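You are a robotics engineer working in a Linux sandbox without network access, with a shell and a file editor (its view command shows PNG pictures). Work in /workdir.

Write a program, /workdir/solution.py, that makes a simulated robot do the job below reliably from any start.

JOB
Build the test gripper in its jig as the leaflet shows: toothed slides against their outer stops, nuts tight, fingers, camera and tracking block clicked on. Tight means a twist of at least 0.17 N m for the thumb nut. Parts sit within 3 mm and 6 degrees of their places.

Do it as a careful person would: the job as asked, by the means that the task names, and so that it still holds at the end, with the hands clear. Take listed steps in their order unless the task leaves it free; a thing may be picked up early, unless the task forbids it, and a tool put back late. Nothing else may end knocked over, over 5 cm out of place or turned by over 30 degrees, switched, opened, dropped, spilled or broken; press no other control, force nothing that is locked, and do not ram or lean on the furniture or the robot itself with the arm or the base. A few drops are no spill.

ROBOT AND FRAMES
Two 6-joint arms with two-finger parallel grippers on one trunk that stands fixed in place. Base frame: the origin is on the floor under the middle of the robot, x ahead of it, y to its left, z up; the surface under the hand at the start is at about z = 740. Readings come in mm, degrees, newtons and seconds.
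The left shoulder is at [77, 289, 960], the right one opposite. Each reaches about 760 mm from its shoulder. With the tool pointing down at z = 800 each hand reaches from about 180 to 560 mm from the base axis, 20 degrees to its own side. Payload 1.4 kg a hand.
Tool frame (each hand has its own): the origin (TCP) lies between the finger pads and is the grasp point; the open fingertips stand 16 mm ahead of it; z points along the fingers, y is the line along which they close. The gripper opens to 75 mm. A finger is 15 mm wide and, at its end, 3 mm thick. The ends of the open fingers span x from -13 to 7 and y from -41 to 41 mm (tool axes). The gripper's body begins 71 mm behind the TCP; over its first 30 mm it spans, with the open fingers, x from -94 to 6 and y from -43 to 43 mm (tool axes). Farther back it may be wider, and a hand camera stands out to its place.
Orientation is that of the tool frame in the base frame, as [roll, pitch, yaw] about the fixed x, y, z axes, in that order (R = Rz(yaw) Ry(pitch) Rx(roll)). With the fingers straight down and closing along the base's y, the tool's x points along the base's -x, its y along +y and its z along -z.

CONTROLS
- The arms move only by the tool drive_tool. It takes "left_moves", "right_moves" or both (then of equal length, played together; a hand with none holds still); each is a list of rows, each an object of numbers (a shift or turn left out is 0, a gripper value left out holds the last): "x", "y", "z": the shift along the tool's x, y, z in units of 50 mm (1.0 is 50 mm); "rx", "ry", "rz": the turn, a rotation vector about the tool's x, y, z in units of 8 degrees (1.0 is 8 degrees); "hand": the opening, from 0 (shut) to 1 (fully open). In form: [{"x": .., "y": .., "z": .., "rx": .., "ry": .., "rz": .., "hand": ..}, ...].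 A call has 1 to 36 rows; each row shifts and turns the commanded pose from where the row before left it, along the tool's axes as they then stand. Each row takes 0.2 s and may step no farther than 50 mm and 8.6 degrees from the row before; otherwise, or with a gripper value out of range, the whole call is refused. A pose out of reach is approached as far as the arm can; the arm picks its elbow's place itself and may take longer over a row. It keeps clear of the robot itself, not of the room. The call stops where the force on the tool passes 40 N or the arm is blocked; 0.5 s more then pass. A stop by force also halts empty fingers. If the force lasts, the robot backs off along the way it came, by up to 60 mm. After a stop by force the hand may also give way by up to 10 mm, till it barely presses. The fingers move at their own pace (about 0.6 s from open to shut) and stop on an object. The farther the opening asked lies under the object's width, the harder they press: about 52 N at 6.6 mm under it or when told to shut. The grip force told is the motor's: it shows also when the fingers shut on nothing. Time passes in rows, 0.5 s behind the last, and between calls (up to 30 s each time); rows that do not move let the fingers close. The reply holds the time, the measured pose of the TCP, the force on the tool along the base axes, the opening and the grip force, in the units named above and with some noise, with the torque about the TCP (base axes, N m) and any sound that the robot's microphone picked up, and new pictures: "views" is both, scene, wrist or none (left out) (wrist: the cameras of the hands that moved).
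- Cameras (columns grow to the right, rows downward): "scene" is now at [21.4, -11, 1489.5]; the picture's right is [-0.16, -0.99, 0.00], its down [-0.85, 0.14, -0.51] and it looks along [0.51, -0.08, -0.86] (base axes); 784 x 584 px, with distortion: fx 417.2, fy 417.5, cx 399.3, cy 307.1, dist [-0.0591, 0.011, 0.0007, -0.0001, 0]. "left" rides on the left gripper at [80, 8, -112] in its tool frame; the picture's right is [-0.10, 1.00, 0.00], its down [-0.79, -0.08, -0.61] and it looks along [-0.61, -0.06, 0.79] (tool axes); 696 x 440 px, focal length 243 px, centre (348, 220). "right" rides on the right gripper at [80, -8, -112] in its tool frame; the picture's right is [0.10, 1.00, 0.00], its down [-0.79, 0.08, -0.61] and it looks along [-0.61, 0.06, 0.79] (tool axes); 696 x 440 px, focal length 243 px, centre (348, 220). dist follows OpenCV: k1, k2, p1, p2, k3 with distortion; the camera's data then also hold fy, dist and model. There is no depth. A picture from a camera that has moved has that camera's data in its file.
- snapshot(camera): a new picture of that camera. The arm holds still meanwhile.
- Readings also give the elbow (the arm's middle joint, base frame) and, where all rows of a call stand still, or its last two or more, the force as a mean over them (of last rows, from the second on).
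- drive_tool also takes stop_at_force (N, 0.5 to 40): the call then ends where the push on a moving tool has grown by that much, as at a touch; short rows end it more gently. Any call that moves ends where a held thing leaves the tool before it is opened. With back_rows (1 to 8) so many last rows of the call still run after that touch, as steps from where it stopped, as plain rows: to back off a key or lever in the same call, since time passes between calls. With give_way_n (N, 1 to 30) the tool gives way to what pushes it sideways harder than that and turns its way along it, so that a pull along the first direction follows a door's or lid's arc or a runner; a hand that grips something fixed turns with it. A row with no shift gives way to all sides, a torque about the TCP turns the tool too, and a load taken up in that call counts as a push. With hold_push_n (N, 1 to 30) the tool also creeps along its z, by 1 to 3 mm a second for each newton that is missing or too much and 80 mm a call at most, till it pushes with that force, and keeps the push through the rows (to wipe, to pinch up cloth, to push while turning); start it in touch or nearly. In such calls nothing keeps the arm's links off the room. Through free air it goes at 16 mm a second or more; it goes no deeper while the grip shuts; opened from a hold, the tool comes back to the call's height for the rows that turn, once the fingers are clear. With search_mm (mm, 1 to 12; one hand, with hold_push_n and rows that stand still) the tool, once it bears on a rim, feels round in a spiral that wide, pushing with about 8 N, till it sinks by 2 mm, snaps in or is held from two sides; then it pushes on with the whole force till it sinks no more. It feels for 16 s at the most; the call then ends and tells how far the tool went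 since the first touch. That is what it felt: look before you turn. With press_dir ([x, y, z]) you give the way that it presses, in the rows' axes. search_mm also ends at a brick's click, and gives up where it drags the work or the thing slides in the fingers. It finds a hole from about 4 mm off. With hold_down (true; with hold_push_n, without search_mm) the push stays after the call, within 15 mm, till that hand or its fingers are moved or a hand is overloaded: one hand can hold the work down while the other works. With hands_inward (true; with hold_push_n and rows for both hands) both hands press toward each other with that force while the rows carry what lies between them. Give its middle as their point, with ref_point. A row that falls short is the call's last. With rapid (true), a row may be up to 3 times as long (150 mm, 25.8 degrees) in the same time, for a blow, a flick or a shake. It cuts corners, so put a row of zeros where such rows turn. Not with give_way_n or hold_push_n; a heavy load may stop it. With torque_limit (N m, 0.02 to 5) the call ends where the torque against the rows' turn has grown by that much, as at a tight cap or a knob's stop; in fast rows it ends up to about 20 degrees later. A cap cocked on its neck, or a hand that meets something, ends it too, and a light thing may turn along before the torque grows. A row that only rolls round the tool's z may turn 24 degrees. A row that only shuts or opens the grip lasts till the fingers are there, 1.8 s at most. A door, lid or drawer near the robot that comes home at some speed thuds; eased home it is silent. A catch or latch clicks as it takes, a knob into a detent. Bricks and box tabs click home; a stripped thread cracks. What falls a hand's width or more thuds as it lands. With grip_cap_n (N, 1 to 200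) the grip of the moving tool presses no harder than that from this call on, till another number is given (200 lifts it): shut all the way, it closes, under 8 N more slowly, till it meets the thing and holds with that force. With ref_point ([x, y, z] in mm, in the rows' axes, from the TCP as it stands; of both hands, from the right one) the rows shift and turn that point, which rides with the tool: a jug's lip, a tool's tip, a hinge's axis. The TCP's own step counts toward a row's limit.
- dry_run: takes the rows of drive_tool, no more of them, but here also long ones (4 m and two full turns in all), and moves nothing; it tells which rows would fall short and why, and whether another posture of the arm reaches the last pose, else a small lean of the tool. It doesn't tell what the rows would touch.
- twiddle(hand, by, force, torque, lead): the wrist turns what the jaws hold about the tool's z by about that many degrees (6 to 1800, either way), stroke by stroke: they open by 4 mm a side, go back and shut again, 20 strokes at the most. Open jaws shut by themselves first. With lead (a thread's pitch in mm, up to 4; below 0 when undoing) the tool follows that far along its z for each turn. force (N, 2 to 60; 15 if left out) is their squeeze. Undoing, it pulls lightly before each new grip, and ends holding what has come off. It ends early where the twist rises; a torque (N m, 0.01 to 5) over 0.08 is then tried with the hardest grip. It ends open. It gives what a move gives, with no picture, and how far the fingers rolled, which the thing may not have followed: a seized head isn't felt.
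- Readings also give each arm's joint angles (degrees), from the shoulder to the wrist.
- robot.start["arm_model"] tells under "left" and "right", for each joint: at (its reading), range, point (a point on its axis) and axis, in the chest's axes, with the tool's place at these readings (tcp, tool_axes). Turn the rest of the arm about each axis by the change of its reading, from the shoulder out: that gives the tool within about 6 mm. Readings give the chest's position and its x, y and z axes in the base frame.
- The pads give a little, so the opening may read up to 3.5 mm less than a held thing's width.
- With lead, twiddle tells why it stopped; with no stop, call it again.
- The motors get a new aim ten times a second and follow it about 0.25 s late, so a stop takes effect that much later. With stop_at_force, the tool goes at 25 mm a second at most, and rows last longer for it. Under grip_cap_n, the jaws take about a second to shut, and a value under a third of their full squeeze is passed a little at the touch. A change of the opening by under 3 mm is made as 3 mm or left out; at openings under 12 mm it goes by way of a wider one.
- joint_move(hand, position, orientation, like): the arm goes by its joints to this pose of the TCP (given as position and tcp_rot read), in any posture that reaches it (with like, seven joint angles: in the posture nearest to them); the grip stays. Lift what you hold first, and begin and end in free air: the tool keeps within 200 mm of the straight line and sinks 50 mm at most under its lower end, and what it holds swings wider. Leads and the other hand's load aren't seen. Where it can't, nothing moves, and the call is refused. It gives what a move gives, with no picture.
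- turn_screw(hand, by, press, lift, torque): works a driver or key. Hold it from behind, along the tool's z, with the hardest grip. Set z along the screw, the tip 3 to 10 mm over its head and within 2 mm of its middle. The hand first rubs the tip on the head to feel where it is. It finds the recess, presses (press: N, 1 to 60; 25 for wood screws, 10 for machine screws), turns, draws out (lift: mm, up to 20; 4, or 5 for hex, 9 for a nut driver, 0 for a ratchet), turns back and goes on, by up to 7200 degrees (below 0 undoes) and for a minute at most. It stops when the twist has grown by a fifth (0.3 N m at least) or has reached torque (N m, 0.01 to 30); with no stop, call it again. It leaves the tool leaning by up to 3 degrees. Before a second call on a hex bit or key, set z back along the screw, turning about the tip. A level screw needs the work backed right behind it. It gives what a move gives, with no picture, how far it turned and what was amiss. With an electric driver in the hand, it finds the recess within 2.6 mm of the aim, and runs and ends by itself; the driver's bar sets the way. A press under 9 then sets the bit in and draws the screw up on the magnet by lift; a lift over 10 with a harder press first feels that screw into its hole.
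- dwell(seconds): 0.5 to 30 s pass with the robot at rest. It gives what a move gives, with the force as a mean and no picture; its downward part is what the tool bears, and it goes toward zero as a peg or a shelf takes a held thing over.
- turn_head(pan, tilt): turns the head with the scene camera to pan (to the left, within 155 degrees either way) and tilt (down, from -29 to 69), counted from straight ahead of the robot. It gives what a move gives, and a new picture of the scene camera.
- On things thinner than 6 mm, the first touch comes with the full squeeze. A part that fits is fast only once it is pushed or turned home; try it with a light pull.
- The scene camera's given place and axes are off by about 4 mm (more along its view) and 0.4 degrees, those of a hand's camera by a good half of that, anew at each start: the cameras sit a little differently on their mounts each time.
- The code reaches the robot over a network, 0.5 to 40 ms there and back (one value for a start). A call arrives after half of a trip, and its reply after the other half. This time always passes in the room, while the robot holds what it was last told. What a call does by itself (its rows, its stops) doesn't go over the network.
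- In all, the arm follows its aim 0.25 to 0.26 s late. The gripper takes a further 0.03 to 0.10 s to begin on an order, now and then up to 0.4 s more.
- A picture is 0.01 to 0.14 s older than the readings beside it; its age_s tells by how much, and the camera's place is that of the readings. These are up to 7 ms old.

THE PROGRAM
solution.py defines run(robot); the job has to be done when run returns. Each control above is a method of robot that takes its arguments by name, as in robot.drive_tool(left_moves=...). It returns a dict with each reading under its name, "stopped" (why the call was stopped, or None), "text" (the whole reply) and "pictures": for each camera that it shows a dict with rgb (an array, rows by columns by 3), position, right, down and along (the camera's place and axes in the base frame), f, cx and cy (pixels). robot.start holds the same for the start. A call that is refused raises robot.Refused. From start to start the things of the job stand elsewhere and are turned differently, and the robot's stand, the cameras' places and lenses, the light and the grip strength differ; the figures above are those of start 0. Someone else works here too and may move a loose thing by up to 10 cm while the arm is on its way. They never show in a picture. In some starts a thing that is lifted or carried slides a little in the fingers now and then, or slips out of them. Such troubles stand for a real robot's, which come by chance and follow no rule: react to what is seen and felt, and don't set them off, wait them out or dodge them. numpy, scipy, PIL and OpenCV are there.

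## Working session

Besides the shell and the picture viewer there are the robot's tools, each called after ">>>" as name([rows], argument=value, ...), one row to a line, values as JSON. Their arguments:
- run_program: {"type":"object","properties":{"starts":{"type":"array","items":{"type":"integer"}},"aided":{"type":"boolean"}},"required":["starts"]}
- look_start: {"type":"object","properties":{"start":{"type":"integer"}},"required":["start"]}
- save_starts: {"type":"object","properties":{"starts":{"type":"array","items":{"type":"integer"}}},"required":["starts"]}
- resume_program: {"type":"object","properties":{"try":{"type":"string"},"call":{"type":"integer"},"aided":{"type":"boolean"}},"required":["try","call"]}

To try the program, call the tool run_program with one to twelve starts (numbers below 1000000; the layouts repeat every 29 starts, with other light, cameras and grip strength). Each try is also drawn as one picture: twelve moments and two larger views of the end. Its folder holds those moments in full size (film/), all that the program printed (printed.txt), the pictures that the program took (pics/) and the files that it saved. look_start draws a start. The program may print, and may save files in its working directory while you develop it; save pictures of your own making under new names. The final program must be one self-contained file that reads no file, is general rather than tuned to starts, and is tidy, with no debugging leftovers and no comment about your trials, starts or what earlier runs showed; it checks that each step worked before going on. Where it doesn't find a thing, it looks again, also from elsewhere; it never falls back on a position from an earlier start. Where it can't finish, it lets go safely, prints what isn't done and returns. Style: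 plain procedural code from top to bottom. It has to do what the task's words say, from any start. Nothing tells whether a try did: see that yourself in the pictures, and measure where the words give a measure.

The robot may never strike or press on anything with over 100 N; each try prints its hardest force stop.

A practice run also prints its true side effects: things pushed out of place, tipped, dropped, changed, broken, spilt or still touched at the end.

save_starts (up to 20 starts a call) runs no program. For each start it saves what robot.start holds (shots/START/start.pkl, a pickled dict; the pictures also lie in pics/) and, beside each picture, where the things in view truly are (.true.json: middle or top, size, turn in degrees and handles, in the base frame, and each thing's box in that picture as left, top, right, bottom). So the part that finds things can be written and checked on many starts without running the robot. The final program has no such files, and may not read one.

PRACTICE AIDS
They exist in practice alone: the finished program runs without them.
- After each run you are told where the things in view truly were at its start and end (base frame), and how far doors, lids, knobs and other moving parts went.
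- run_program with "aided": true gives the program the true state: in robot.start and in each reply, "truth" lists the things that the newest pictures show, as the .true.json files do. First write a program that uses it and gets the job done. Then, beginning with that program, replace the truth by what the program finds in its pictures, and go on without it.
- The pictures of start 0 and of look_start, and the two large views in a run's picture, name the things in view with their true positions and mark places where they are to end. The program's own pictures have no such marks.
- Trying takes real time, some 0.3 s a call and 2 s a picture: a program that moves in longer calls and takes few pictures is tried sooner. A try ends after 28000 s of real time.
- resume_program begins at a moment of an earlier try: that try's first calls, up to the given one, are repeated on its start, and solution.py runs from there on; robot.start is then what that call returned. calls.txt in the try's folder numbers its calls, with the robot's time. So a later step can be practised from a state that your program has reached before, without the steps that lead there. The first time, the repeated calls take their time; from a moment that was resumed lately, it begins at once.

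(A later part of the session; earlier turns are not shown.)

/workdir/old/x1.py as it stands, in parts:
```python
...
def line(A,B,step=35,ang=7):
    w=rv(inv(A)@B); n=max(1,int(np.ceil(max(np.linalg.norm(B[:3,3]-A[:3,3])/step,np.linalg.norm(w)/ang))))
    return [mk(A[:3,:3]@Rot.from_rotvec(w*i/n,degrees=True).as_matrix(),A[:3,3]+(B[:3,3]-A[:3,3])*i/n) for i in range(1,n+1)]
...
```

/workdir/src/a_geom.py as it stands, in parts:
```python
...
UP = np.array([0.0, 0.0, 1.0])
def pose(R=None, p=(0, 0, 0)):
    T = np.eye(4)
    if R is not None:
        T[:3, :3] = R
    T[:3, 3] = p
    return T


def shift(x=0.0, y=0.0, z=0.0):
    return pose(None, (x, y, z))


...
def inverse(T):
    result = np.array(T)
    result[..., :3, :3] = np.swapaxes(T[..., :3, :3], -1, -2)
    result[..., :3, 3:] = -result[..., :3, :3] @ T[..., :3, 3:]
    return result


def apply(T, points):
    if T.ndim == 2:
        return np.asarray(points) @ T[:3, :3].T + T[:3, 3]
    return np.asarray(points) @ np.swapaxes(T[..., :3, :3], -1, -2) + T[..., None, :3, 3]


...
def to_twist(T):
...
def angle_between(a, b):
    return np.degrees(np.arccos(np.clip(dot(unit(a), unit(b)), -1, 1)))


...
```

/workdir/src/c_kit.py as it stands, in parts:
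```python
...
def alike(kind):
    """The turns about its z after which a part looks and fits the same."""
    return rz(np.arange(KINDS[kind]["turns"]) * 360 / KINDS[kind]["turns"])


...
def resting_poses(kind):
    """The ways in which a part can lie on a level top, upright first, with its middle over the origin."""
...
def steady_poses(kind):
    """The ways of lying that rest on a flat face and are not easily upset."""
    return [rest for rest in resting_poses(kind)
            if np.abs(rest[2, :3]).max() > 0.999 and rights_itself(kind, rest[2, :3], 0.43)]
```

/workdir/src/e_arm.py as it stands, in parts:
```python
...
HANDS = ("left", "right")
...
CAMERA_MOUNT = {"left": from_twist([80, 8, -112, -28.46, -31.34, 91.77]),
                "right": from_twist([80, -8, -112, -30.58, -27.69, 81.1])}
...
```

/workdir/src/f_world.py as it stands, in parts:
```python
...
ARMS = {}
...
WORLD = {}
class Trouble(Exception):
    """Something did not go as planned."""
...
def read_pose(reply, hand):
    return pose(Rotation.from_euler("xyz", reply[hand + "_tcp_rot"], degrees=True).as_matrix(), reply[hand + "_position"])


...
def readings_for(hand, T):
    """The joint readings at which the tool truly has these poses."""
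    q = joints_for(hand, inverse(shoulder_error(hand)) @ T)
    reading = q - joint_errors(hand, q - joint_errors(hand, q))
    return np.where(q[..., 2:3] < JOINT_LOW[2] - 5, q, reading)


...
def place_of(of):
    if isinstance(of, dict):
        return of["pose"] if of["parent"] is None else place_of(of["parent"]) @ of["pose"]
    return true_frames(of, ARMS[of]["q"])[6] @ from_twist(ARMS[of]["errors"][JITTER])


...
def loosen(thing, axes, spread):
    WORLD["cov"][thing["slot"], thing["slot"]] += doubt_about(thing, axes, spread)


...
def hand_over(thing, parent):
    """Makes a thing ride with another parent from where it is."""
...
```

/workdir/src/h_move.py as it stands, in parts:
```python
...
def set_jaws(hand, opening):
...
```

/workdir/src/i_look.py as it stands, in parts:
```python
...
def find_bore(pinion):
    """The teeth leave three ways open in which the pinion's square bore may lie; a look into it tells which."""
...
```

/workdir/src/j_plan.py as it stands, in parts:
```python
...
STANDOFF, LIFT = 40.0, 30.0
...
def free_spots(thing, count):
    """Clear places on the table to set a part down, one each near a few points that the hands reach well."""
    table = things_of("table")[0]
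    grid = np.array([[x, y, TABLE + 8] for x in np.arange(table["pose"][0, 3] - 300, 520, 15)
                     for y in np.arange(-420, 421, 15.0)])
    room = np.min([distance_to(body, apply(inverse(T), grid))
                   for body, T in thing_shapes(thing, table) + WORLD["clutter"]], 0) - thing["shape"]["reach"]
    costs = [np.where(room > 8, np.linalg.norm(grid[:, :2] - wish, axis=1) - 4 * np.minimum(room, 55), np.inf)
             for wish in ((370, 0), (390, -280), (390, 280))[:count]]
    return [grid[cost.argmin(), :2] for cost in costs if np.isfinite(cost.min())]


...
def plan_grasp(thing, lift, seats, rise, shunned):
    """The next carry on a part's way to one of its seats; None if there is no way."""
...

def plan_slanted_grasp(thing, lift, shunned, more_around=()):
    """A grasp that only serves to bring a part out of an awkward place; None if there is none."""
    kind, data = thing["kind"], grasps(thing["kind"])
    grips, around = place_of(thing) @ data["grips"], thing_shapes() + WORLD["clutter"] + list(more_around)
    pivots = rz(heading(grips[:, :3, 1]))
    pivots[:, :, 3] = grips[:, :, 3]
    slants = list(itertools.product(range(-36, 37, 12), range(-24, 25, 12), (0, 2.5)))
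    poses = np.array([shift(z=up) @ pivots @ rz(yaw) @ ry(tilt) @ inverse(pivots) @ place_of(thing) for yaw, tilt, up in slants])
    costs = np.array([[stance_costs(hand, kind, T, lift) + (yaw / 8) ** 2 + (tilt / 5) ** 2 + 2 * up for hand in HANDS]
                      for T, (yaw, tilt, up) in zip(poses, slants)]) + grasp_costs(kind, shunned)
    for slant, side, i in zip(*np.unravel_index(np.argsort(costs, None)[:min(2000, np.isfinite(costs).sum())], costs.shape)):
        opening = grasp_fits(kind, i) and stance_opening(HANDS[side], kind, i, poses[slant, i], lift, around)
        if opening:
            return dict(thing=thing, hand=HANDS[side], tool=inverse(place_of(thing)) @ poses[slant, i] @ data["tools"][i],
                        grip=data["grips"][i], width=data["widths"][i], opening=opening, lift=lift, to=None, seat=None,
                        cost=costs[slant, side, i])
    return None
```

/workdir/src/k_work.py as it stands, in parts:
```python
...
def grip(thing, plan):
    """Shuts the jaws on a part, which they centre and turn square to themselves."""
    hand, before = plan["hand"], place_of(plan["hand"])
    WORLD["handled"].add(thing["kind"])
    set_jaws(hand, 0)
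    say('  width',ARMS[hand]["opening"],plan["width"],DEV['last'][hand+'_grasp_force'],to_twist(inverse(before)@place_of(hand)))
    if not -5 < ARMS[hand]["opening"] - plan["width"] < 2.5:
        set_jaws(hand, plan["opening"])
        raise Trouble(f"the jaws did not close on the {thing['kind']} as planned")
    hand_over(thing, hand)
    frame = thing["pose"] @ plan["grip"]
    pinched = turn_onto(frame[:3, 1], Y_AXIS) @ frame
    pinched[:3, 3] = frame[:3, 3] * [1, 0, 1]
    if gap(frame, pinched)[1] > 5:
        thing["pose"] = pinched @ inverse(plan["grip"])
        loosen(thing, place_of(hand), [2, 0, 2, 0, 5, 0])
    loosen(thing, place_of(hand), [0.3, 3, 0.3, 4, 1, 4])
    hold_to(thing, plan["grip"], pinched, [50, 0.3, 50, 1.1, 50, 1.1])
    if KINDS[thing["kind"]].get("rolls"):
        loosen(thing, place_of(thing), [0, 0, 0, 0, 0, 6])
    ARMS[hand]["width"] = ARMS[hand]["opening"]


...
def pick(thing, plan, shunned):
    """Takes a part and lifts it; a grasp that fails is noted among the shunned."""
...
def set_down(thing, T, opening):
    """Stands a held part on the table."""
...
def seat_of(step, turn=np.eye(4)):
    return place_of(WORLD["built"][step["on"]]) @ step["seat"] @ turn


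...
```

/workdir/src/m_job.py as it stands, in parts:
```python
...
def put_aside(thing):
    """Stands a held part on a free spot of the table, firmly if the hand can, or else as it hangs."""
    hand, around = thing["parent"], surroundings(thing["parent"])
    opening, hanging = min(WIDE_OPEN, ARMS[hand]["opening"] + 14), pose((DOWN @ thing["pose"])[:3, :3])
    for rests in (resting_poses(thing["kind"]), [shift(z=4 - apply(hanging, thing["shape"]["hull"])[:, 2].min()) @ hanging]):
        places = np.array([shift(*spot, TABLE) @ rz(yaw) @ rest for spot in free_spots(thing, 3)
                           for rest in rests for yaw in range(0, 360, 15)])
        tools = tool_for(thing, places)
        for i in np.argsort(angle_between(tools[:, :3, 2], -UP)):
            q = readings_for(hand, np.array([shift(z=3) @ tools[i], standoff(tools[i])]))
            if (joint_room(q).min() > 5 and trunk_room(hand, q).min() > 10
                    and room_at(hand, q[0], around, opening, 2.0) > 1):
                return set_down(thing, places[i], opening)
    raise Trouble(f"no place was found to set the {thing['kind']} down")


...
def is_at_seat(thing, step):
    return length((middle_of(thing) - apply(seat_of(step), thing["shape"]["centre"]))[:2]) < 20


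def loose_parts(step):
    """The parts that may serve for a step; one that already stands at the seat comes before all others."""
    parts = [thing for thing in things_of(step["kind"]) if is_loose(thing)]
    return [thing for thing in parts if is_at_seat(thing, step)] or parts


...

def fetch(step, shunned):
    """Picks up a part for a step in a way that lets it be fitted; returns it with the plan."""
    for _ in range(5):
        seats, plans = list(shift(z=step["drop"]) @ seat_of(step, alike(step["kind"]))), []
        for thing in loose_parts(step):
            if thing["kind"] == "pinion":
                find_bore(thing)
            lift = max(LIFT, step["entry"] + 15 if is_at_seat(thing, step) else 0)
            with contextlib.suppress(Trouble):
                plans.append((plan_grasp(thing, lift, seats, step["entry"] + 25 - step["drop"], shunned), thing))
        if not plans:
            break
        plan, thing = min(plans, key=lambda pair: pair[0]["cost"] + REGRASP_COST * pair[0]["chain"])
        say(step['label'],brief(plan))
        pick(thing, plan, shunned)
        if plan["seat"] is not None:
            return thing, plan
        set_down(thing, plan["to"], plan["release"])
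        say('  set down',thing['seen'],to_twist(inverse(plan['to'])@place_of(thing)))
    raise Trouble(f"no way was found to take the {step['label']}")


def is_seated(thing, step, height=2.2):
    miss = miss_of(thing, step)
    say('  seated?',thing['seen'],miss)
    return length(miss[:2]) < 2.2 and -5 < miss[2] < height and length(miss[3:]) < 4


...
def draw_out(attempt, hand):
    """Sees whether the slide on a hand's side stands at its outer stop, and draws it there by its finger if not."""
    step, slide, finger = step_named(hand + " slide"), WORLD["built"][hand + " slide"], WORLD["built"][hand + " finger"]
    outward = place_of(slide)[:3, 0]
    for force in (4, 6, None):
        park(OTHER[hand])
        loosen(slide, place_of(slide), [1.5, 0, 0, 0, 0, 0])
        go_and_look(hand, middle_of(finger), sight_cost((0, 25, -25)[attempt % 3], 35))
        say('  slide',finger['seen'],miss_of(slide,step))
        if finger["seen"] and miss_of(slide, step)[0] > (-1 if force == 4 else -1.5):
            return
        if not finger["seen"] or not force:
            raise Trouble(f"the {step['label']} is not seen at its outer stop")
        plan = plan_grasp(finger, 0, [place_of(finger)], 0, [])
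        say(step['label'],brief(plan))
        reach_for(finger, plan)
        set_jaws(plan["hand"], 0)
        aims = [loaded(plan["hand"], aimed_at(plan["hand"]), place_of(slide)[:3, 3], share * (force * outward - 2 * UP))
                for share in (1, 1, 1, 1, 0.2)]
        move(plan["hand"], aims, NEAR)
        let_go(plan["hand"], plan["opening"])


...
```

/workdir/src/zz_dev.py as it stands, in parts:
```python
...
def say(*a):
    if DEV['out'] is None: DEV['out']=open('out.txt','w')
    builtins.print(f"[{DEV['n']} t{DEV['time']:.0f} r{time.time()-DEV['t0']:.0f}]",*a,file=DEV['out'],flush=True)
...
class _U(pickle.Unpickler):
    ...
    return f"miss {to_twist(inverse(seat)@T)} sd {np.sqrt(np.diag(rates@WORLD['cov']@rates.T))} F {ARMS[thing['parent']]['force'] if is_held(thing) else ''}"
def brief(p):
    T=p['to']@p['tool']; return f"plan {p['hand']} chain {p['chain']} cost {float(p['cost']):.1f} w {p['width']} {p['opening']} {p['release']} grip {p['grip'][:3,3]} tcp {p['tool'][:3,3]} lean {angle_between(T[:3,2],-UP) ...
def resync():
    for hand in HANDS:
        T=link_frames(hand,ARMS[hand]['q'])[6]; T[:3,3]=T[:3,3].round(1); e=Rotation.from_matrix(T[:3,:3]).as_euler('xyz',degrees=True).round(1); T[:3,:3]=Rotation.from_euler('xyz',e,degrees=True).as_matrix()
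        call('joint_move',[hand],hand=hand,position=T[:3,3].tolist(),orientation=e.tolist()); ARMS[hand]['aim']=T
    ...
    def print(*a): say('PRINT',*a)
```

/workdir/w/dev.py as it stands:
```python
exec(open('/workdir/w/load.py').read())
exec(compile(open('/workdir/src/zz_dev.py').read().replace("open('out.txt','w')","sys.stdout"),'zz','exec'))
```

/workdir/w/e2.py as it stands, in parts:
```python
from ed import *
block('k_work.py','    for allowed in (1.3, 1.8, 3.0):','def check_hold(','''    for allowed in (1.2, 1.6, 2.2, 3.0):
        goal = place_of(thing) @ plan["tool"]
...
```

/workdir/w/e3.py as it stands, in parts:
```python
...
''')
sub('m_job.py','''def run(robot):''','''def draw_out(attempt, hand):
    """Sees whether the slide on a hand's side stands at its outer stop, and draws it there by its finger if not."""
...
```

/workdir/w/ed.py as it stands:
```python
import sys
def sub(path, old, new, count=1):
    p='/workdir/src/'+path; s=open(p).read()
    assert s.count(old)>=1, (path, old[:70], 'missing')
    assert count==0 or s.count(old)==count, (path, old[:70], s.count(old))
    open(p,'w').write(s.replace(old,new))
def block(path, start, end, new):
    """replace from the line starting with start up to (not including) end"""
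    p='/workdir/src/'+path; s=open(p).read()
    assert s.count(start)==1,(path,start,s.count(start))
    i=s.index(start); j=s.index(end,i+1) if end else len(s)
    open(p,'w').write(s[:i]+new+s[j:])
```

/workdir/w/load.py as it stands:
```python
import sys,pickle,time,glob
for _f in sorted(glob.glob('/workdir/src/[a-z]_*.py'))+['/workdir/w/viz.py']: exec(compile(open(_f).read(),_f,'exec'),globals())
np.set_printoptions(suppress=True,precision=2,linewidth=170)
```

```bash
cd /workdir/w; cat > e1.py <<'EOF'
from ed import *
block('m_job.py','def fetch(step, shunned):','def is_seated','''def plan_fetch(thing, step, shunned):
    if thing["kind"] == "pinion":
        find_bore(thing)
    seats = list(shift(z=step["drop"]) @ seat_of(step, alike(step["kind"])))
    lift = max(LIFT, step["entry"] + 15 if is_at_seat(thing, step) else 0)
    return (plan_grasp(thing, lift, seats, step["entry"] + 25 - step["drop"], shunned)
            or plan_slanted_grasp(thing, lift, shunned))


def fetch(step, shunned):
    """Picks up a part for a step in a way that lets it be fitted; returns it with the plan."""
    for _ in range(6):
        plans = [plan for plan in [plan_fetch(thing, step, shunned) for thing in loose_parts(step)] if plan]
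        if not plans:
            break
        plan = min(plans, key=lambda plan: (plan["to"] is None, plan["cost"]))
        thing = plan["thing"]
        say(step['label'],brief(plan))
        pick(thing, plan, shunned)
        if plan["seat"] is not None:
            return thing, plan
        if plan["to"] is None:
            put_aside(thing)
        else:
            set_down(thing, plan["to"], plan["release"])
            say('  set down',thing['seen'],to_twist(inverse(plan['to'])@place_of(thing)))
    raise Trouble(f"no way was found to take the {step['label']}")


''')
sub('m_job.py','''        plan = plan_grasp(finger, 0, [place_of(finger)], 0, [])
''','''        plan = plan_grasp(finger, 0, [place_of(finger)], 0, [])
        if not plan:
            raise Trouble(f"no way was found to draw the {step['label']} out")
''')
sub('m_job.py','''    for rests in (resting_poses(thing["kind"]), [shift(z=4 - apply(hanging, thing["shape"]["hull"])[:, 2].min()) @ hanging]):
''','''    hanging = shift(z=4 - apply(hanging, thing["shape"]["hull"])[:, 2].min()) @ hanging
    for rests in (steady_poses(thing["kind"]), resting_poses(thing["kind"]), [hanging]):
''')
sub('j_plan.py','def plan_slanted_grasp(thing, lift, shunned, more_around=()):','def plan_slanted_grasp(thing, lift, shunned):')
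sub('j_plan.py',' + WORLD["clutter"] + list(more_around)',' + WORLD["clutter"]')
sub('k_work.py','''    if not -5 < ARMS[hand]["opening"] - plan["width"] < 2.5:
        set_jaws(hand, plan["opening"])
        raise Trouble(f"the jaws did not close on the {thing['kind']} as planned")
    hand_over(thing, hand)
''','''    excess = ARMS[hand]["opening"] - plan["width"]
    if not -5 < excess < (15 if plan["to"] is None else 2.5):
        set_jaws(hand, plan["opening"])
        raise Trouble(f"the jaws did not close on the {thing['kind']} as planned")
    hand_over(thing, hand)
    ARMS[hand]["width"] = ARMS[hand]["opening"]
    if excess > 2.5:
        return loosen(thing, place_of(hand), [2, 2, 2, 6, 6, 6])
''')
sub('k_work.py','''        loosen(thing, place_of(thing), [0, 0, 0, 0, 0, 6])
    ARMS[hand]["width"] = ARMS[hand]["opening"]
''','''        loosen(thing, place_of(thing), [0, 0, 0, 0, 0, 6])
''')
block('zz_dev.py','def brief(p):','def resync','''def brief(p):
    T=(p['to'] if p['to'] is not None else place_of(p['thing']))@p['tool']; return f"plan {p['hand']} {'SLANT' if p['to'] is None else 'seat' if p['seat'] is not None else 'regrasp'} cost {float(p['cost']):.1f} w {p['width']} {p['opening']} {p.get('release')} grip {p['grip'][:3,3]} tcp {p['tool'][:3,3]} lean {angle_between(T[:3,2],-UP):.0f} q {readings_for(p['hand'],T).round()}"
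''')
EOF
python3 e1.py; cd ..; cat src/c_kit.py
```

```text
# ---------------------------------------------------------------------------
# The kit: each part in its own frame (z up from its foot), its colours, grips and seats
# The housing's frame has x along it to the right and y away from the robot, at the table's level.
# ---------------------------------------------------------------------------

TABLE = 740.0
PLAIN, GREY, BLUE, YELLOW, ORANGE, GREEN, HIDDEN = range(7)
X_AXIS, Y_AXIS, Z_AXIS = np.eye(3)
UNDERSIDE = rx(180)
MARKER = np.array([[0, 0, 0, 0, 0, 0], [0, 0, 1, 1, 1, 0], [0, 1, 1, 0, 1, 0],
                   [0, 0, 1, 0, 1, 0], [0, 0, 1, 1, 0, 0], [0, 0, 0, 0, 0, 0]])


def jig_shape():
    screws = round_mark(79.3, 33.9, 8, 6.5) + round_mark(79.3, -33.9, 8, 6.5)
    return shape(box(-90.6, 90.6, -45.1, 45.1, 0, 6, 6.5, 0.5) + box(-50, 50, -28.5, 28.5, 6, 17, 3, 0.5)
                 + twice(screws + box(62.8, 78.3, -8, 8, 6, 28.3)))


def cross_plate(z0, z1, bevel):
    """The outline that housing, deck and cover share."""
    return box(-50, 50, -27, 27, z0, z1, 4.5, bevel) + box(-10, 10, -48, 48, z0, z1, 6.4, bevel)


def housing_shape():
    return shape(cross_plate(28.3, 34, 0.5) + box(-84, 84, -14, 14, 28.3, 34, 4.4, 0.5)
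                 + box(-45, 45, -23.6, 23.6, 6, 28.3) + twice(rod(0, 38, 5.9, 34, 72, 0.8))
                 + rod(-70, 0, 7.8, 34, 44, 0.6) + square(70, 0, 10, 34, 44, 0, 0.6)
                 + mark(rectangle(-10.8, 30.8, -11.7, 11.7), 34) + mark(rectangle(-27.9, -24.7, -20.7, 20.7), 34))


def rack_shape():
    return shape(box(-85, 85, -26.6, 26.6, 0, 5, 5.4, 0.5) + box(-62.3, -48.2, -25, 25, 5, 14.2, 2, 0.5)
                 + square(-1, 0, 8, 5, 14.1, 0, 0.5) + square(52.5, 0, 8, 5, 14.1, 0, 0.5)
                 + twice(round_mark(76, 0, 8, 5.5)))


def leaflet_shape():
    sheet = moved(rx(69), box(-210, 210, 0, 297, -3, 0))
    stand = convex([(x, y, z) for x in (-210, 210) for y, z in ((4, 0), (190, 0), (108, 272))])
    return shape(sheet, sheet + stand + box(-210, 210, -16, 4, 0, 8))


def servo_shape():
    outline = rectangle(-10, 30, -11, 11)
    return shape(prism(outline, 0, 34, 2.2) + rod(0, 0, 8, 34, 39) + post(0, 0, 6, 39, 52, 1.2)
                 + band(outline, 7.7, 2.2) + band(outline, 26, 2.2))


def card_shape():
    return shape(box(-0.75, 0.75, -20, 20, 0, 28) + box(-4, 4, -15, 15, 26.5, 35))


def deck_shape():
    rib = rectangle(16.8, 46.4, 8, 9.8)
    marks = mark(rectangle(-46.4, 46.4, -22.3, 22.3), 23.6) + round_mark(0, 0, 9, 16)
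    walls = box(46.4, 50, -24, 24, 16, 24) + box(-47, 47, 22.3, 27, 16, 24) + prism(rib, 16, 23.8)
    holes = round_mark(0, 38, 6.5, 23.6) + moved(UNDERSIDE, round_mark(0, 38, 6.5, -0.3))
    hollow = moved(UNDERSIDE, mark(rectangle(-33, 33, -21.5, 21.5), -0.3))
    return shape(cross_plate(0, 23.9, 0.35) + marks + hollow + twice(holes + mark(rib, 23.7)),
                 box(-50, 50, -27, 27, 0, 16, 4.5) + twice(walls + box(-10, 10, 22.3, 48, 0, 24, 6.4)))


def pinion_shape():
    tooth = prism([(9.2, -1.45), (12, -1.4), (14, -0.6), (14, 0.6), (12, 1.4), (9.2, 1.45)], 0, 7.2)
    teeth = [piece for k in range(12) for piece in moved(rz(30 * k), tooth)]
    return shape(rod(0, 0, 19.4, 0, 7.2) + rod(0, 0, 14, 7.2, 19.1, 0.85) + teeth + square_mark(0, 0, 7.2, 18)
                 + moved(UNDERSIDE, square_mark(0, 0, 7.2, -1)))


def slide_shape():
    tooth = prism([(-2.36, -14.3), (2.36, -14.3), (0.8, -10.35), (-0.8, -10.35)], 0, 7.6)
    teeth = [piece for k in range(6) for piece in moved(shift(-16.1 - 2 * np.pi * k), tooth)]
    return shape(box(-8.1, 7.9, -22, 6, 0, 7.6) + box(-50.1, -8.1, -22, -14.3, 0, 7.6) + teeth
                 + box(-7.1, 7, -6, 6, 7.6, 13.4, 0, 0.3) + post(0, 0, 9.9, 13.4, 25.6, 1.2))


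def cover_shape():
    holes = twice(mark(rectangle(13, 45.9, -6.5, 6.5), 0) + round_mark(0, 38, 6.6, 0))
    return shape(cross_plate(0, 4.1, 0.35) + rod(0, 0, 22.7, 4.1, 15, 0.35) + round_mark(0, 0, 14.9, 14.8)
                 + moved(shift(z=3.9), holes) + moved(UNDERSIDE, holes))


def nut_shape():
    return shape(rod(0, 0, 14.3, 0, 6.3, 0.4) + rod(0, 0, 25, 6.3, 16, 0.5) + round_mark(0, 0, 6.3, 15.7)
                 + moved(UNDERSIDE, round_mark(0, 0, 6.3, -0.3)))


def block_shape():
    return shape(square(0, 0, 24, 0, 23.6, 1.6, 0.6) + square_mark(0, 0, 16.8, 23.6))


def camera_shape():
    return shape(square(0, 0, 24, 0, 23, 2.7, 0.8) + rod(0, 0, 14.9, 23, 29.6, 0.2)
                 + moved(UNDERSIDE, square_mark(0, 0, 12.2, -0.4)))


def finger_shape():
    profiles = [rectangle(-9.1, 9.1, 0, 15.7), [(-9.1, 15.7), (9.1, 15.7), (-5, 34.2), (-13.1, 34.2)],
                [(-13.1, 34.2), (-5, 34.2), (-5, 53.2), (-5.8, 54), (-12.3, 54), (-13.1, 53.2)]]
    return shape([piece for profile in profiles for piece in moved(rx(90), prism(profile, -8, 8))]
                 + moved(UNDERSIDE, square_mark(0, 0, 11.4, -0.3)))


def tip_shape():
    return shape(box(-7, 7, -11, 11, 0, 18, 2.4, 0.4) + moved(UNDERSIDE, mark(rectangle(-4.5, 4.5, -8.5, 8.5), -0.2)))


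def spots(tone, points, normal=UP):
    """Places on a part that look dark (tone 0) or light (tone 1): rows of point, normal and tone."""
    return np.array([[*point, *normal, tone] for point in points], float)


def ring(radius, z, count=8):
    return rz(np.arange(count) * 360 / count)[:, :3, 0] * radius + [0, 0, z]


def cube_faces(z):
    steps = (-7, -2.5, 2.5, 7)
    return np.vstack([spots(1, [12 * n + a * cross(UP, n) + (z + b) * UP for a in steps for b in steps], n)
                      for n in ring(1, 0, 4)])


def hole_tones(z, inside, outside, normal):
    return np.vstack([spots(0, ring(inside, z), normal), spots(1, ring(outside, z), normal)])


def marker_tones():
    cells = [spots(MARKER[i, j], [(2.8 * j - 7, 7 - 2.8 * i, 23.6)]) for i in range(6) for j in range(6)]
    return np.vstack(cells + [spots(1, ring(10.2, 23.6, 4)), cube_faces(12), hole_tones(0, 2, 9, -UP)])


def camera_tones():
    lens = [spots(0, [7.5 * n + [0, 0, 26.5]], n) for n in ring(1, 0)]
    return np.vstack(lens + [spots(0, ring(6, 29.6)), cube_faces(12), hole_tones(0, 3, 9, -UP)])


def flat_grips(points, *widths, cost=0):
    """Grips (point, closing axis, width, cost) across x, y and z; a width of None leaves that axis out."""
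    return [(point, axis, width, cost) for point in points for axis, width in zip(np.eye(3), widths) if width]


def round_grips(z, diameter, count, cost=0):
    return [((0, 0, z), axis, diameter, cost) for axis in ring(1, 0, 2 * count)[:count]]


def and_higher(grips):
    """The grips with copies higher up, which keep the corner of a leaning fingertip off what lies below."""
    return [(point + rise * UP, axis, width, cost + rise / 2) for point, axis, width, cost in grips for rise in (0, 2, 4)]


# A kind: its shape, colours (the main one first), how many turns about z look alike, the spots that tell its faces apart, and its grips.
# Some may roll between the jaws, some are as likely to lie as to stand, and one has faint edges, being of nearly the
# table's colour.
KINDS = {
    "table": dict(shape=shape(box(-360, 360, -650, 650, -25, 0)), colours=[PLAIN], turns=2),
    "jig": dict(shape=jig_shape(), colours=[GREY], turns=2),
    "housing": dict(shape=housing_shape(), colours=[GREY], turns=1),
    "rack": dict(shape=rack_shape(), colours=[GREY], turns=1),
    "leaflet": dict(shape=leaflet_shape(), colours=[GREY, BLUE, ORANGE, GREEN], turns=1),
    "servo": dict(shape=servo_shape(), colours=[GREY, ORANGE], turns=1,
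                  grips=flat_grips([(10, 0, 26)], 40, 22) + flat_grips([(10, 0, 30)], 40, 22, cost=3)),
    "card": dict(shape=card_shape(), colours=[GREEN, GREY, YELLOW], turns=2,
                 grips=flat_grips([(0, 0, 31)], 8, 30) + flat_grips([(-2, 0, 35), (0, 0, 35), (2, 0, 35)], None, 30, cost=6)),
    "deck": dict(shape=deck_shape(), colours=[BLUE], turns=2,
                 grips=flat_grips([(0, -38, 15), (0, 38, 15)], 20) + flat_grips([(-28, 0, 15), (28, 0, 15)], None, 54)),
    "pinion": dict(shape=pinion_shape(), colours=[YELLOW], turns=4, rolls=True,
                   tones=np.vstack([hole_tones(19.1, 2, 6, UP), hole_tones(0, 2, 7, -UP)]),
                   grips=and_higher(flat_grips([(0, 0, 14.5)], 14, 14)) + round_grips(3.6, 28, 6, 3)
                   + flat_grips([(0, 0, 9.5)], None, None, 19)),
    "slide": dict(shape=slide_shape(), colours=[YELLOW], turns=1,
                  grips=and_higher(flat_grips([(0, 0, 21)], 9.9, 9.9)) + flat_grips([(0, -14, 3.8)], 16, None, 7.6)
                  + flat_grips([(-25, -17, 3.8)], None, 11.6, 7.6)),
    "cover": dict(shape=cover_shape(), colours=[GREY], turns=2, rolls=True,
                  grips=and_higher(round_grips(11, 22.7, 6)) + flat_grips([(0, -38, 2), (0, 38, 2)], 20, None, 4.1)),
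    "nut": dict(shape=nut_shape(), colours=[YELLOW], turns=24,
                tones=np.vstack([hole_tones(16, 1, 8, UP), hole_tones(0, 1, 5.5, -UP)]),
                grips=round_grips(11.5, 25, 12) + flat_grips([(0, 0, 8)], None, None, 16)),
    "block": dict(shape=block_shape(), colours=[GREY], turns=1, tones=marker_tones(), faint=0.1,
                  grips=flat_grips([(0, 0, 13)], 24, 24, 23.6)),
    "camera": dict(shape=camera_shape(), colours=[GREY], turns=4, tones=camera_tones(), lies=True,
                   grips=flat_grips([(0, 0, 12.5)], 24, 24)),
    "finger": dict(shape=finger_shape(), colours=[BLUE], turns=1, lies=True,
                   grips=flat_grips([(-9, 0, 44)], 8.1, 16) + flat_grips([(0, 0, 8.5)], 18.2, 16)
                   + flat_grips([(-9, -3, 44), (-9, 3, 44)], 8.1, cost=4) + flat_grips([(0, -3, 8.5), (0, 3, 8.5)], 18.2, cost=4)
                   + flat_grips([(-7.5, -3, 27), (-7.5, 3, 27)], None, None, 54, cost=8)),
    "tip": dict(shape=tip_shape(), colours=[ORANGE], turns=2, tones=hole_tones(0, 1.5, 6, -UP),
                grips=flat_grips([(0, 0, 10)], 14, 22, 18)),
}

CARD_IN_RACK = shift(-55.3, 0, 5)


def leaflet_step(label, kind, on, seat, entry, free=0, drop=0, snaps=False):
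    """A part with its seat on an earlier one. Then, as heights over the seat: where it first meets the work, to where
    it goes in freely, and from where it may be let go. Last, whether it has to snap on."""
    return dict(label=label, kind=kind, on=on, seat=seat, entry=entry, free=free, drop=drop, snaps=snaps)


STEPS = [
    leaflet_step("servo", "servo", "housing", shift(0, 0, 11), 23, drop=10),
    leaflet_step("driver card", "card", "housing", shift(-26.3, 0, 10), 24, drop=5),
    leaflet_step("guide deck", "deck", "housing", shift(0, 0, 34.8), 37),
    leaflet_step("pinion", "pinion", "housing", shift(0, 0, 51), 12, drop=3),
    leaflet_step("left slide", "slide", "housing", rz(180) @ shift(38.3, 0, 51.3), 8, drop=2),
    leaflet_step("right slide", "slide", "housing", shift(38.3, 0, 51.3), 8, drop=2),
    leaflet_step("cover", "cover", "housing", shift(0, 0, 59.8), 12.2),
    leaflet_step("far thumb nut", "nut", "housing", shift(0, 38, 64), 8, free=6),
    leaflet_step("near thumb nut", "nut", "housing", shift(0, -38, 64), 8, free=6),
    leaflet_step("tracking block", "block", "housing", shift(-70, 0, 34), 10, free=4, snaps=True),
    leaflet_step("wrist camera", "camera", "housing", shift(70, 0, 34), 10, free=4, snaps=True),
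    leaflet_step("left finger", "finger", "left slide", shift(0, 0, 13.4), 12, free=4, snaps=True),
    leaflet_step("right finger", "finger", "right slide", shift(0, 0, 13.4), 12, free=4, snaps=True),
    leaflet_step("left fingertip", "tip", "left finger", shift(-9, 0, 38.6), 16),
    leaflet_step("right fingertip", "tip", "right finger", shift(-9, 0, 38.6), 16),
]


def step_named(label):
    return next(step for step in STEPS if step["label"] == label)


def alike(kind):
    """The turns about its z after which a part looks and fits the same."""
    return rz(np.arange(KINDS[kind]["turns"]) * 360 / KINDS[kind]["turns"])


def rights_itself(kind, up, slope):
    """Whether a part that lies with this side up has its weight raised by any tilt of this slope."""
    body = KINDS[kind]["shape"]
    heights = apply(turn_onto(up, UP), body["hull"] - body["balance"]) @ np.vstack([UP, unit(ring(slope, 1, 16))]).T
    return heights.min(0).argmax() == 0


def resting_poses(kind):
    """The ways in which a part can lie on a level top, upright first, with its middle over the origin."""
    if "rests" not in KINDS[kind]:
        body, ups = KINDS[kind]["shape"], [UP]
        faces = ConvexHull(body["hull"] - body["balance"]).equations
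        for up in -faces[np.argsort(-faces[:, 3]), :3] if "grips" in KINDS[kind] else []:
            is_new = angle_between(alike(kind)[:, None, :3, :3] @ up, np.array(ups)).min() > 16
            if is_new and rights_itself(kind, up, 0.12):
                ups.append(up)
        turns = [turn_onto(up, UP) for up in ups]
        KINDS[kind]["rests"] = [shift(*-apply(T, body["centre"])[:2], -apply(T, body["hull"])[:, 2].min()) @ T
                                for T in turns]
    return KINDS[kind]["rests"]


def steady_poses(kind):
    """The ways of lying that rest on a flat face and are not easily upset."""
    return [rest for rest in resting_poses(kind)
            if np.abs(rest[2, :3]).max() > 0.999 and rights_itself(kind, rest[2, :3], 0.43)]
```

```bash
cd /workdir; cat w/dev.py; cat build.sh; cat rs; cat tr; cat o
```

```text
exec(open('/workdir/w/load.py').read())
exec(compile(open('/workdir/src/zz_dev.py').read().replace("open('out.txt','w')","sys.stdout"),'zz','exec'))
#!/bin/bash
# usage: build.sh [experiment.py]  -> solution.py (dev build when an experiment is given)
cd /workdir
if [ -n "$1" ]; then cat src/[a-z]_*.py src/zz_dev.py "$1" > solution.py; else cat src/[a-z]_*.py > solution.py; fi
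python3 -m py_compile solution.py && wc -l solution.py
#!/bin/bash
# rs RUNDIR step : dev build that resumes from a checkpoint
cd /workdir; (echo "CK='/workdir/runs/$1/ck_s$2.pkl'; FIRST=$2"; cat x/res.py) > x/_r.py; ./build.sh x/_r.py; grep "CHECKPOINT s$2 " runs/$1/out.txt
#!/bin/bash
# tr RUN : troubles of each start of a run
for d in /workdir/runs/${1}_start*; do echo "== $(basename $d)"; grep -a 'PRINT\|Traceback\|Error\|CHECKPOINT\|  slide ' $d/out.txt | grep -v 'is in place' | awk '/CHECKPOINT/{c=$5; next} {print c, $0}' | sed -E 's/ r[0-9]+\]/]/; s/PRINT (Trouble: )?//; s/; the commanded pose.*//' | cut -c1-${2:-130}; done
#!/bin/bash
# o [run-prefix] [width]: out.txt after the stock checkpoint, without look lines unless L=1
d=$(ls -d /workdir/runs/${1}* | tail -1); echo $d
if grep -q 'CHECKPOINT s0 ' $d/out.txt; then sed -n '/CHECKPOINT s0 /,$p' $d/out.txt; else cat $d/out.txt; fi | grep -v '^ \[\|\] \(left\|right\) $\|\] [a-z]* \[[- 0-9.]*\] [-0-9.]* \[' | { if [ -z "$L" ]; then grep -v '   look '; else cat; fi; } | cut -c1-${2:-220}
```

```bash
cd /workdir; cat w/load.py; cat > w/t7.py <<'EOF'
exec(open('/workdir/w/dev.py').read())
import pickle
from PIL import Image
tiles=[]
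for st in (0,3):
    d=pickle.load(open(f'/workdir/shots/{st}/start.pkl','rb'))
    p=d['pictures']['scene']
    print(p.keys())
    C=pose(np.array([p['right'],p['down'],p['along']]).T,p['position'])
    K=np.array([[p['f'],0,p['cx']],[0,p.get('fy',p['f']),p['cy']],[0,0,1]])
    def px(P):
        Q=apply(inverse(C),P); return cv2.projectPoints(Q,np.zeros(3),np.zeros(3),K,np.array(p['dist']))[0][:,0]
    for hand in HANDS:
        T=read_pose(d,hand)
        c=px(apply(T,np.array([[40,0,-110.]])))[0]
        x0,y0=int(c[0]-80),int(c[1]-80); S=5
        im=cv2.resize(np.ascontiguousarray(np.pad(p['rgb'],((100,100),(100,100),(0,0)))[y0+100:y0+260,x0+100:x0+260]),None,fx=S,fy=S,interpolation=cv2.INTER_CUBIC)
        M=T@CAMERA_MOUNT[hand]
        cube=np.array([[x,y,z] for x in (-11,11) for y in (-11,11) for z in (-22,0)],float)
        u=(px(apply(M,cube))-[x0,y0]+.5)*S
        for i in range(8):
            for j in range(i):
                if bin(i^j).count('1')==1: cv2.line(im,tuple(u[i].astype(int)),tuple(u[j].astype(int)),(255,0,0),1)
        tiles.append(im)
Image.fromarray(np.vstack([np.hstack(tiles[:2]),np.hstack(tiles[2:])])).save('/workdir/w/a.png')
EOF
python3 w/t7.py
```

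```text
import sys,pickle,time,glob
for _f in sorted(glob.glob('/workdir/src/[a-z]_*.py'))+['/workdir/w/viz.py']: exec(compile(open(_f).read(),_f,'exec'),globals())
np.set_printoptions(suppress=True,precision=2,linewidth=170)
dict_keys(['position', 'right', 'down', 'along', 'f', 'cx', 'cy', 'fy', 'dist', 'model', 'age_s', 'rgb'])
dict_keys(['position', 'right', 'down', 'along', 'f', 'cx', 'cy', 'fy', 'dist', 'model', 'age_s', 'rgb'])Traceback (most recent call last):
  File "/workdir/w/t7.py", line 25, in <module>
    Image.fromarray(np.vstack([np.hstack(tiles[:2]),np.hstack(tiles[2:])])).save('/workdir/w/a.png')
                    ~~~~~~~~~^^^^^^^^^^^^^^^^^^^^^^^^^^^^^^^^^^^^^^^^^^^^^
    return _nx.concatenate(arrs, 0, dtype=dtype, casting=casting)
           ~~~~~~~~~~~~~~~^^^^^^^^^^^^^^^^^^^^^^^^^^^^^^^^^^^^^^^
ValueError: all the input array dimensions except for the concatenation axis must match exactly, but along dimension 1, the array at index 0 has size 1600 and the array at index 1 has size 1425
```

View /workdir/w/a.png

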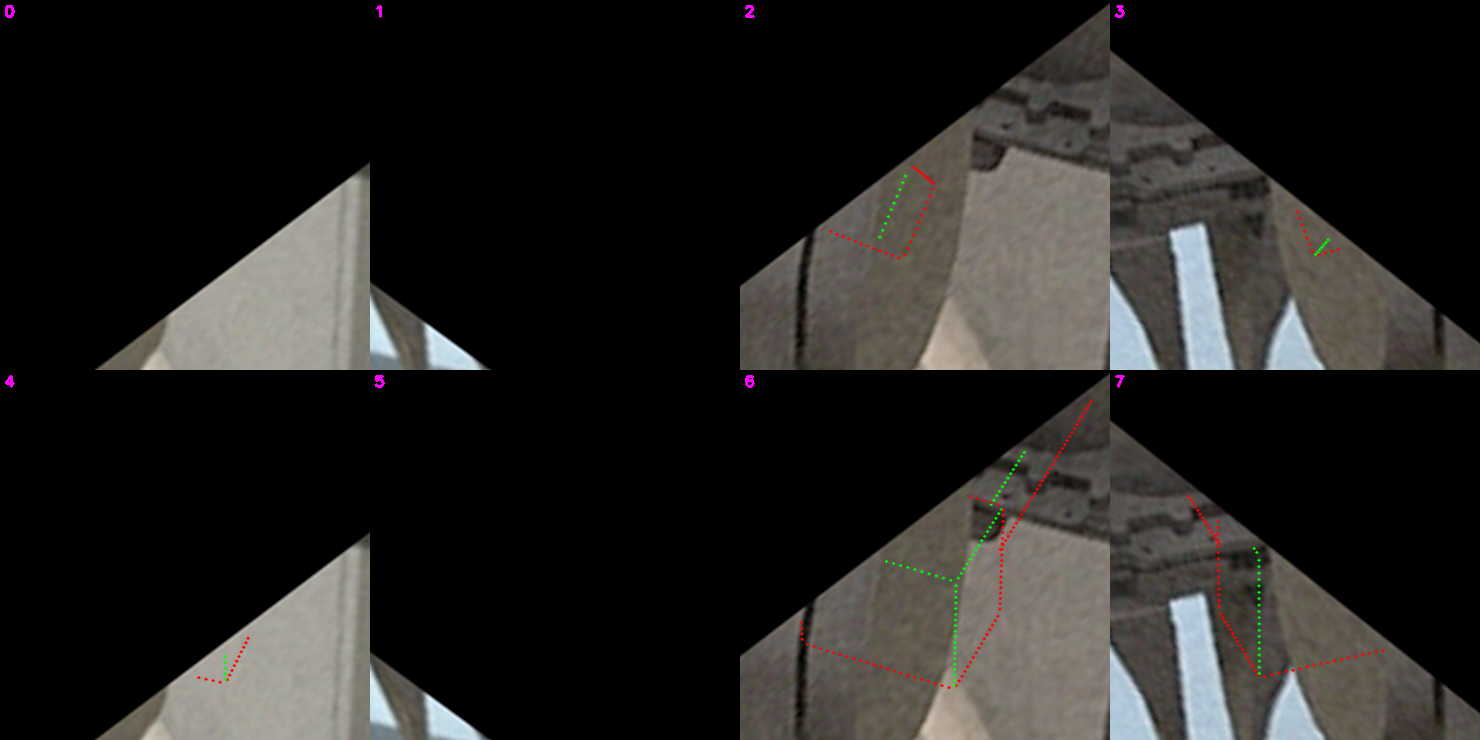

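```bash
cd /workdir; sed -i 's/((100,100),(100,100),(0,0)))\[y0+100:y0+260,x0+100:x0+260\]/((300,300),(300,300),(0,0)))[y0+300:y0+460,x0+300:x0+460]/; s/S=5/S=4/' w/t7.py; python3 w/t7.py
```

```text
dict_keys(['position', 'right', 'down', 'along', 'f', 'cx', 'cy', 'fy', 'dist', 'model', 'age_s', 'rgb'])
dict_keys(['position', 'right', 'down', 'along', 'f', 'cx', 'cy', 'fy', 'dist', 'model', 'age_s', 'rgb'])
```

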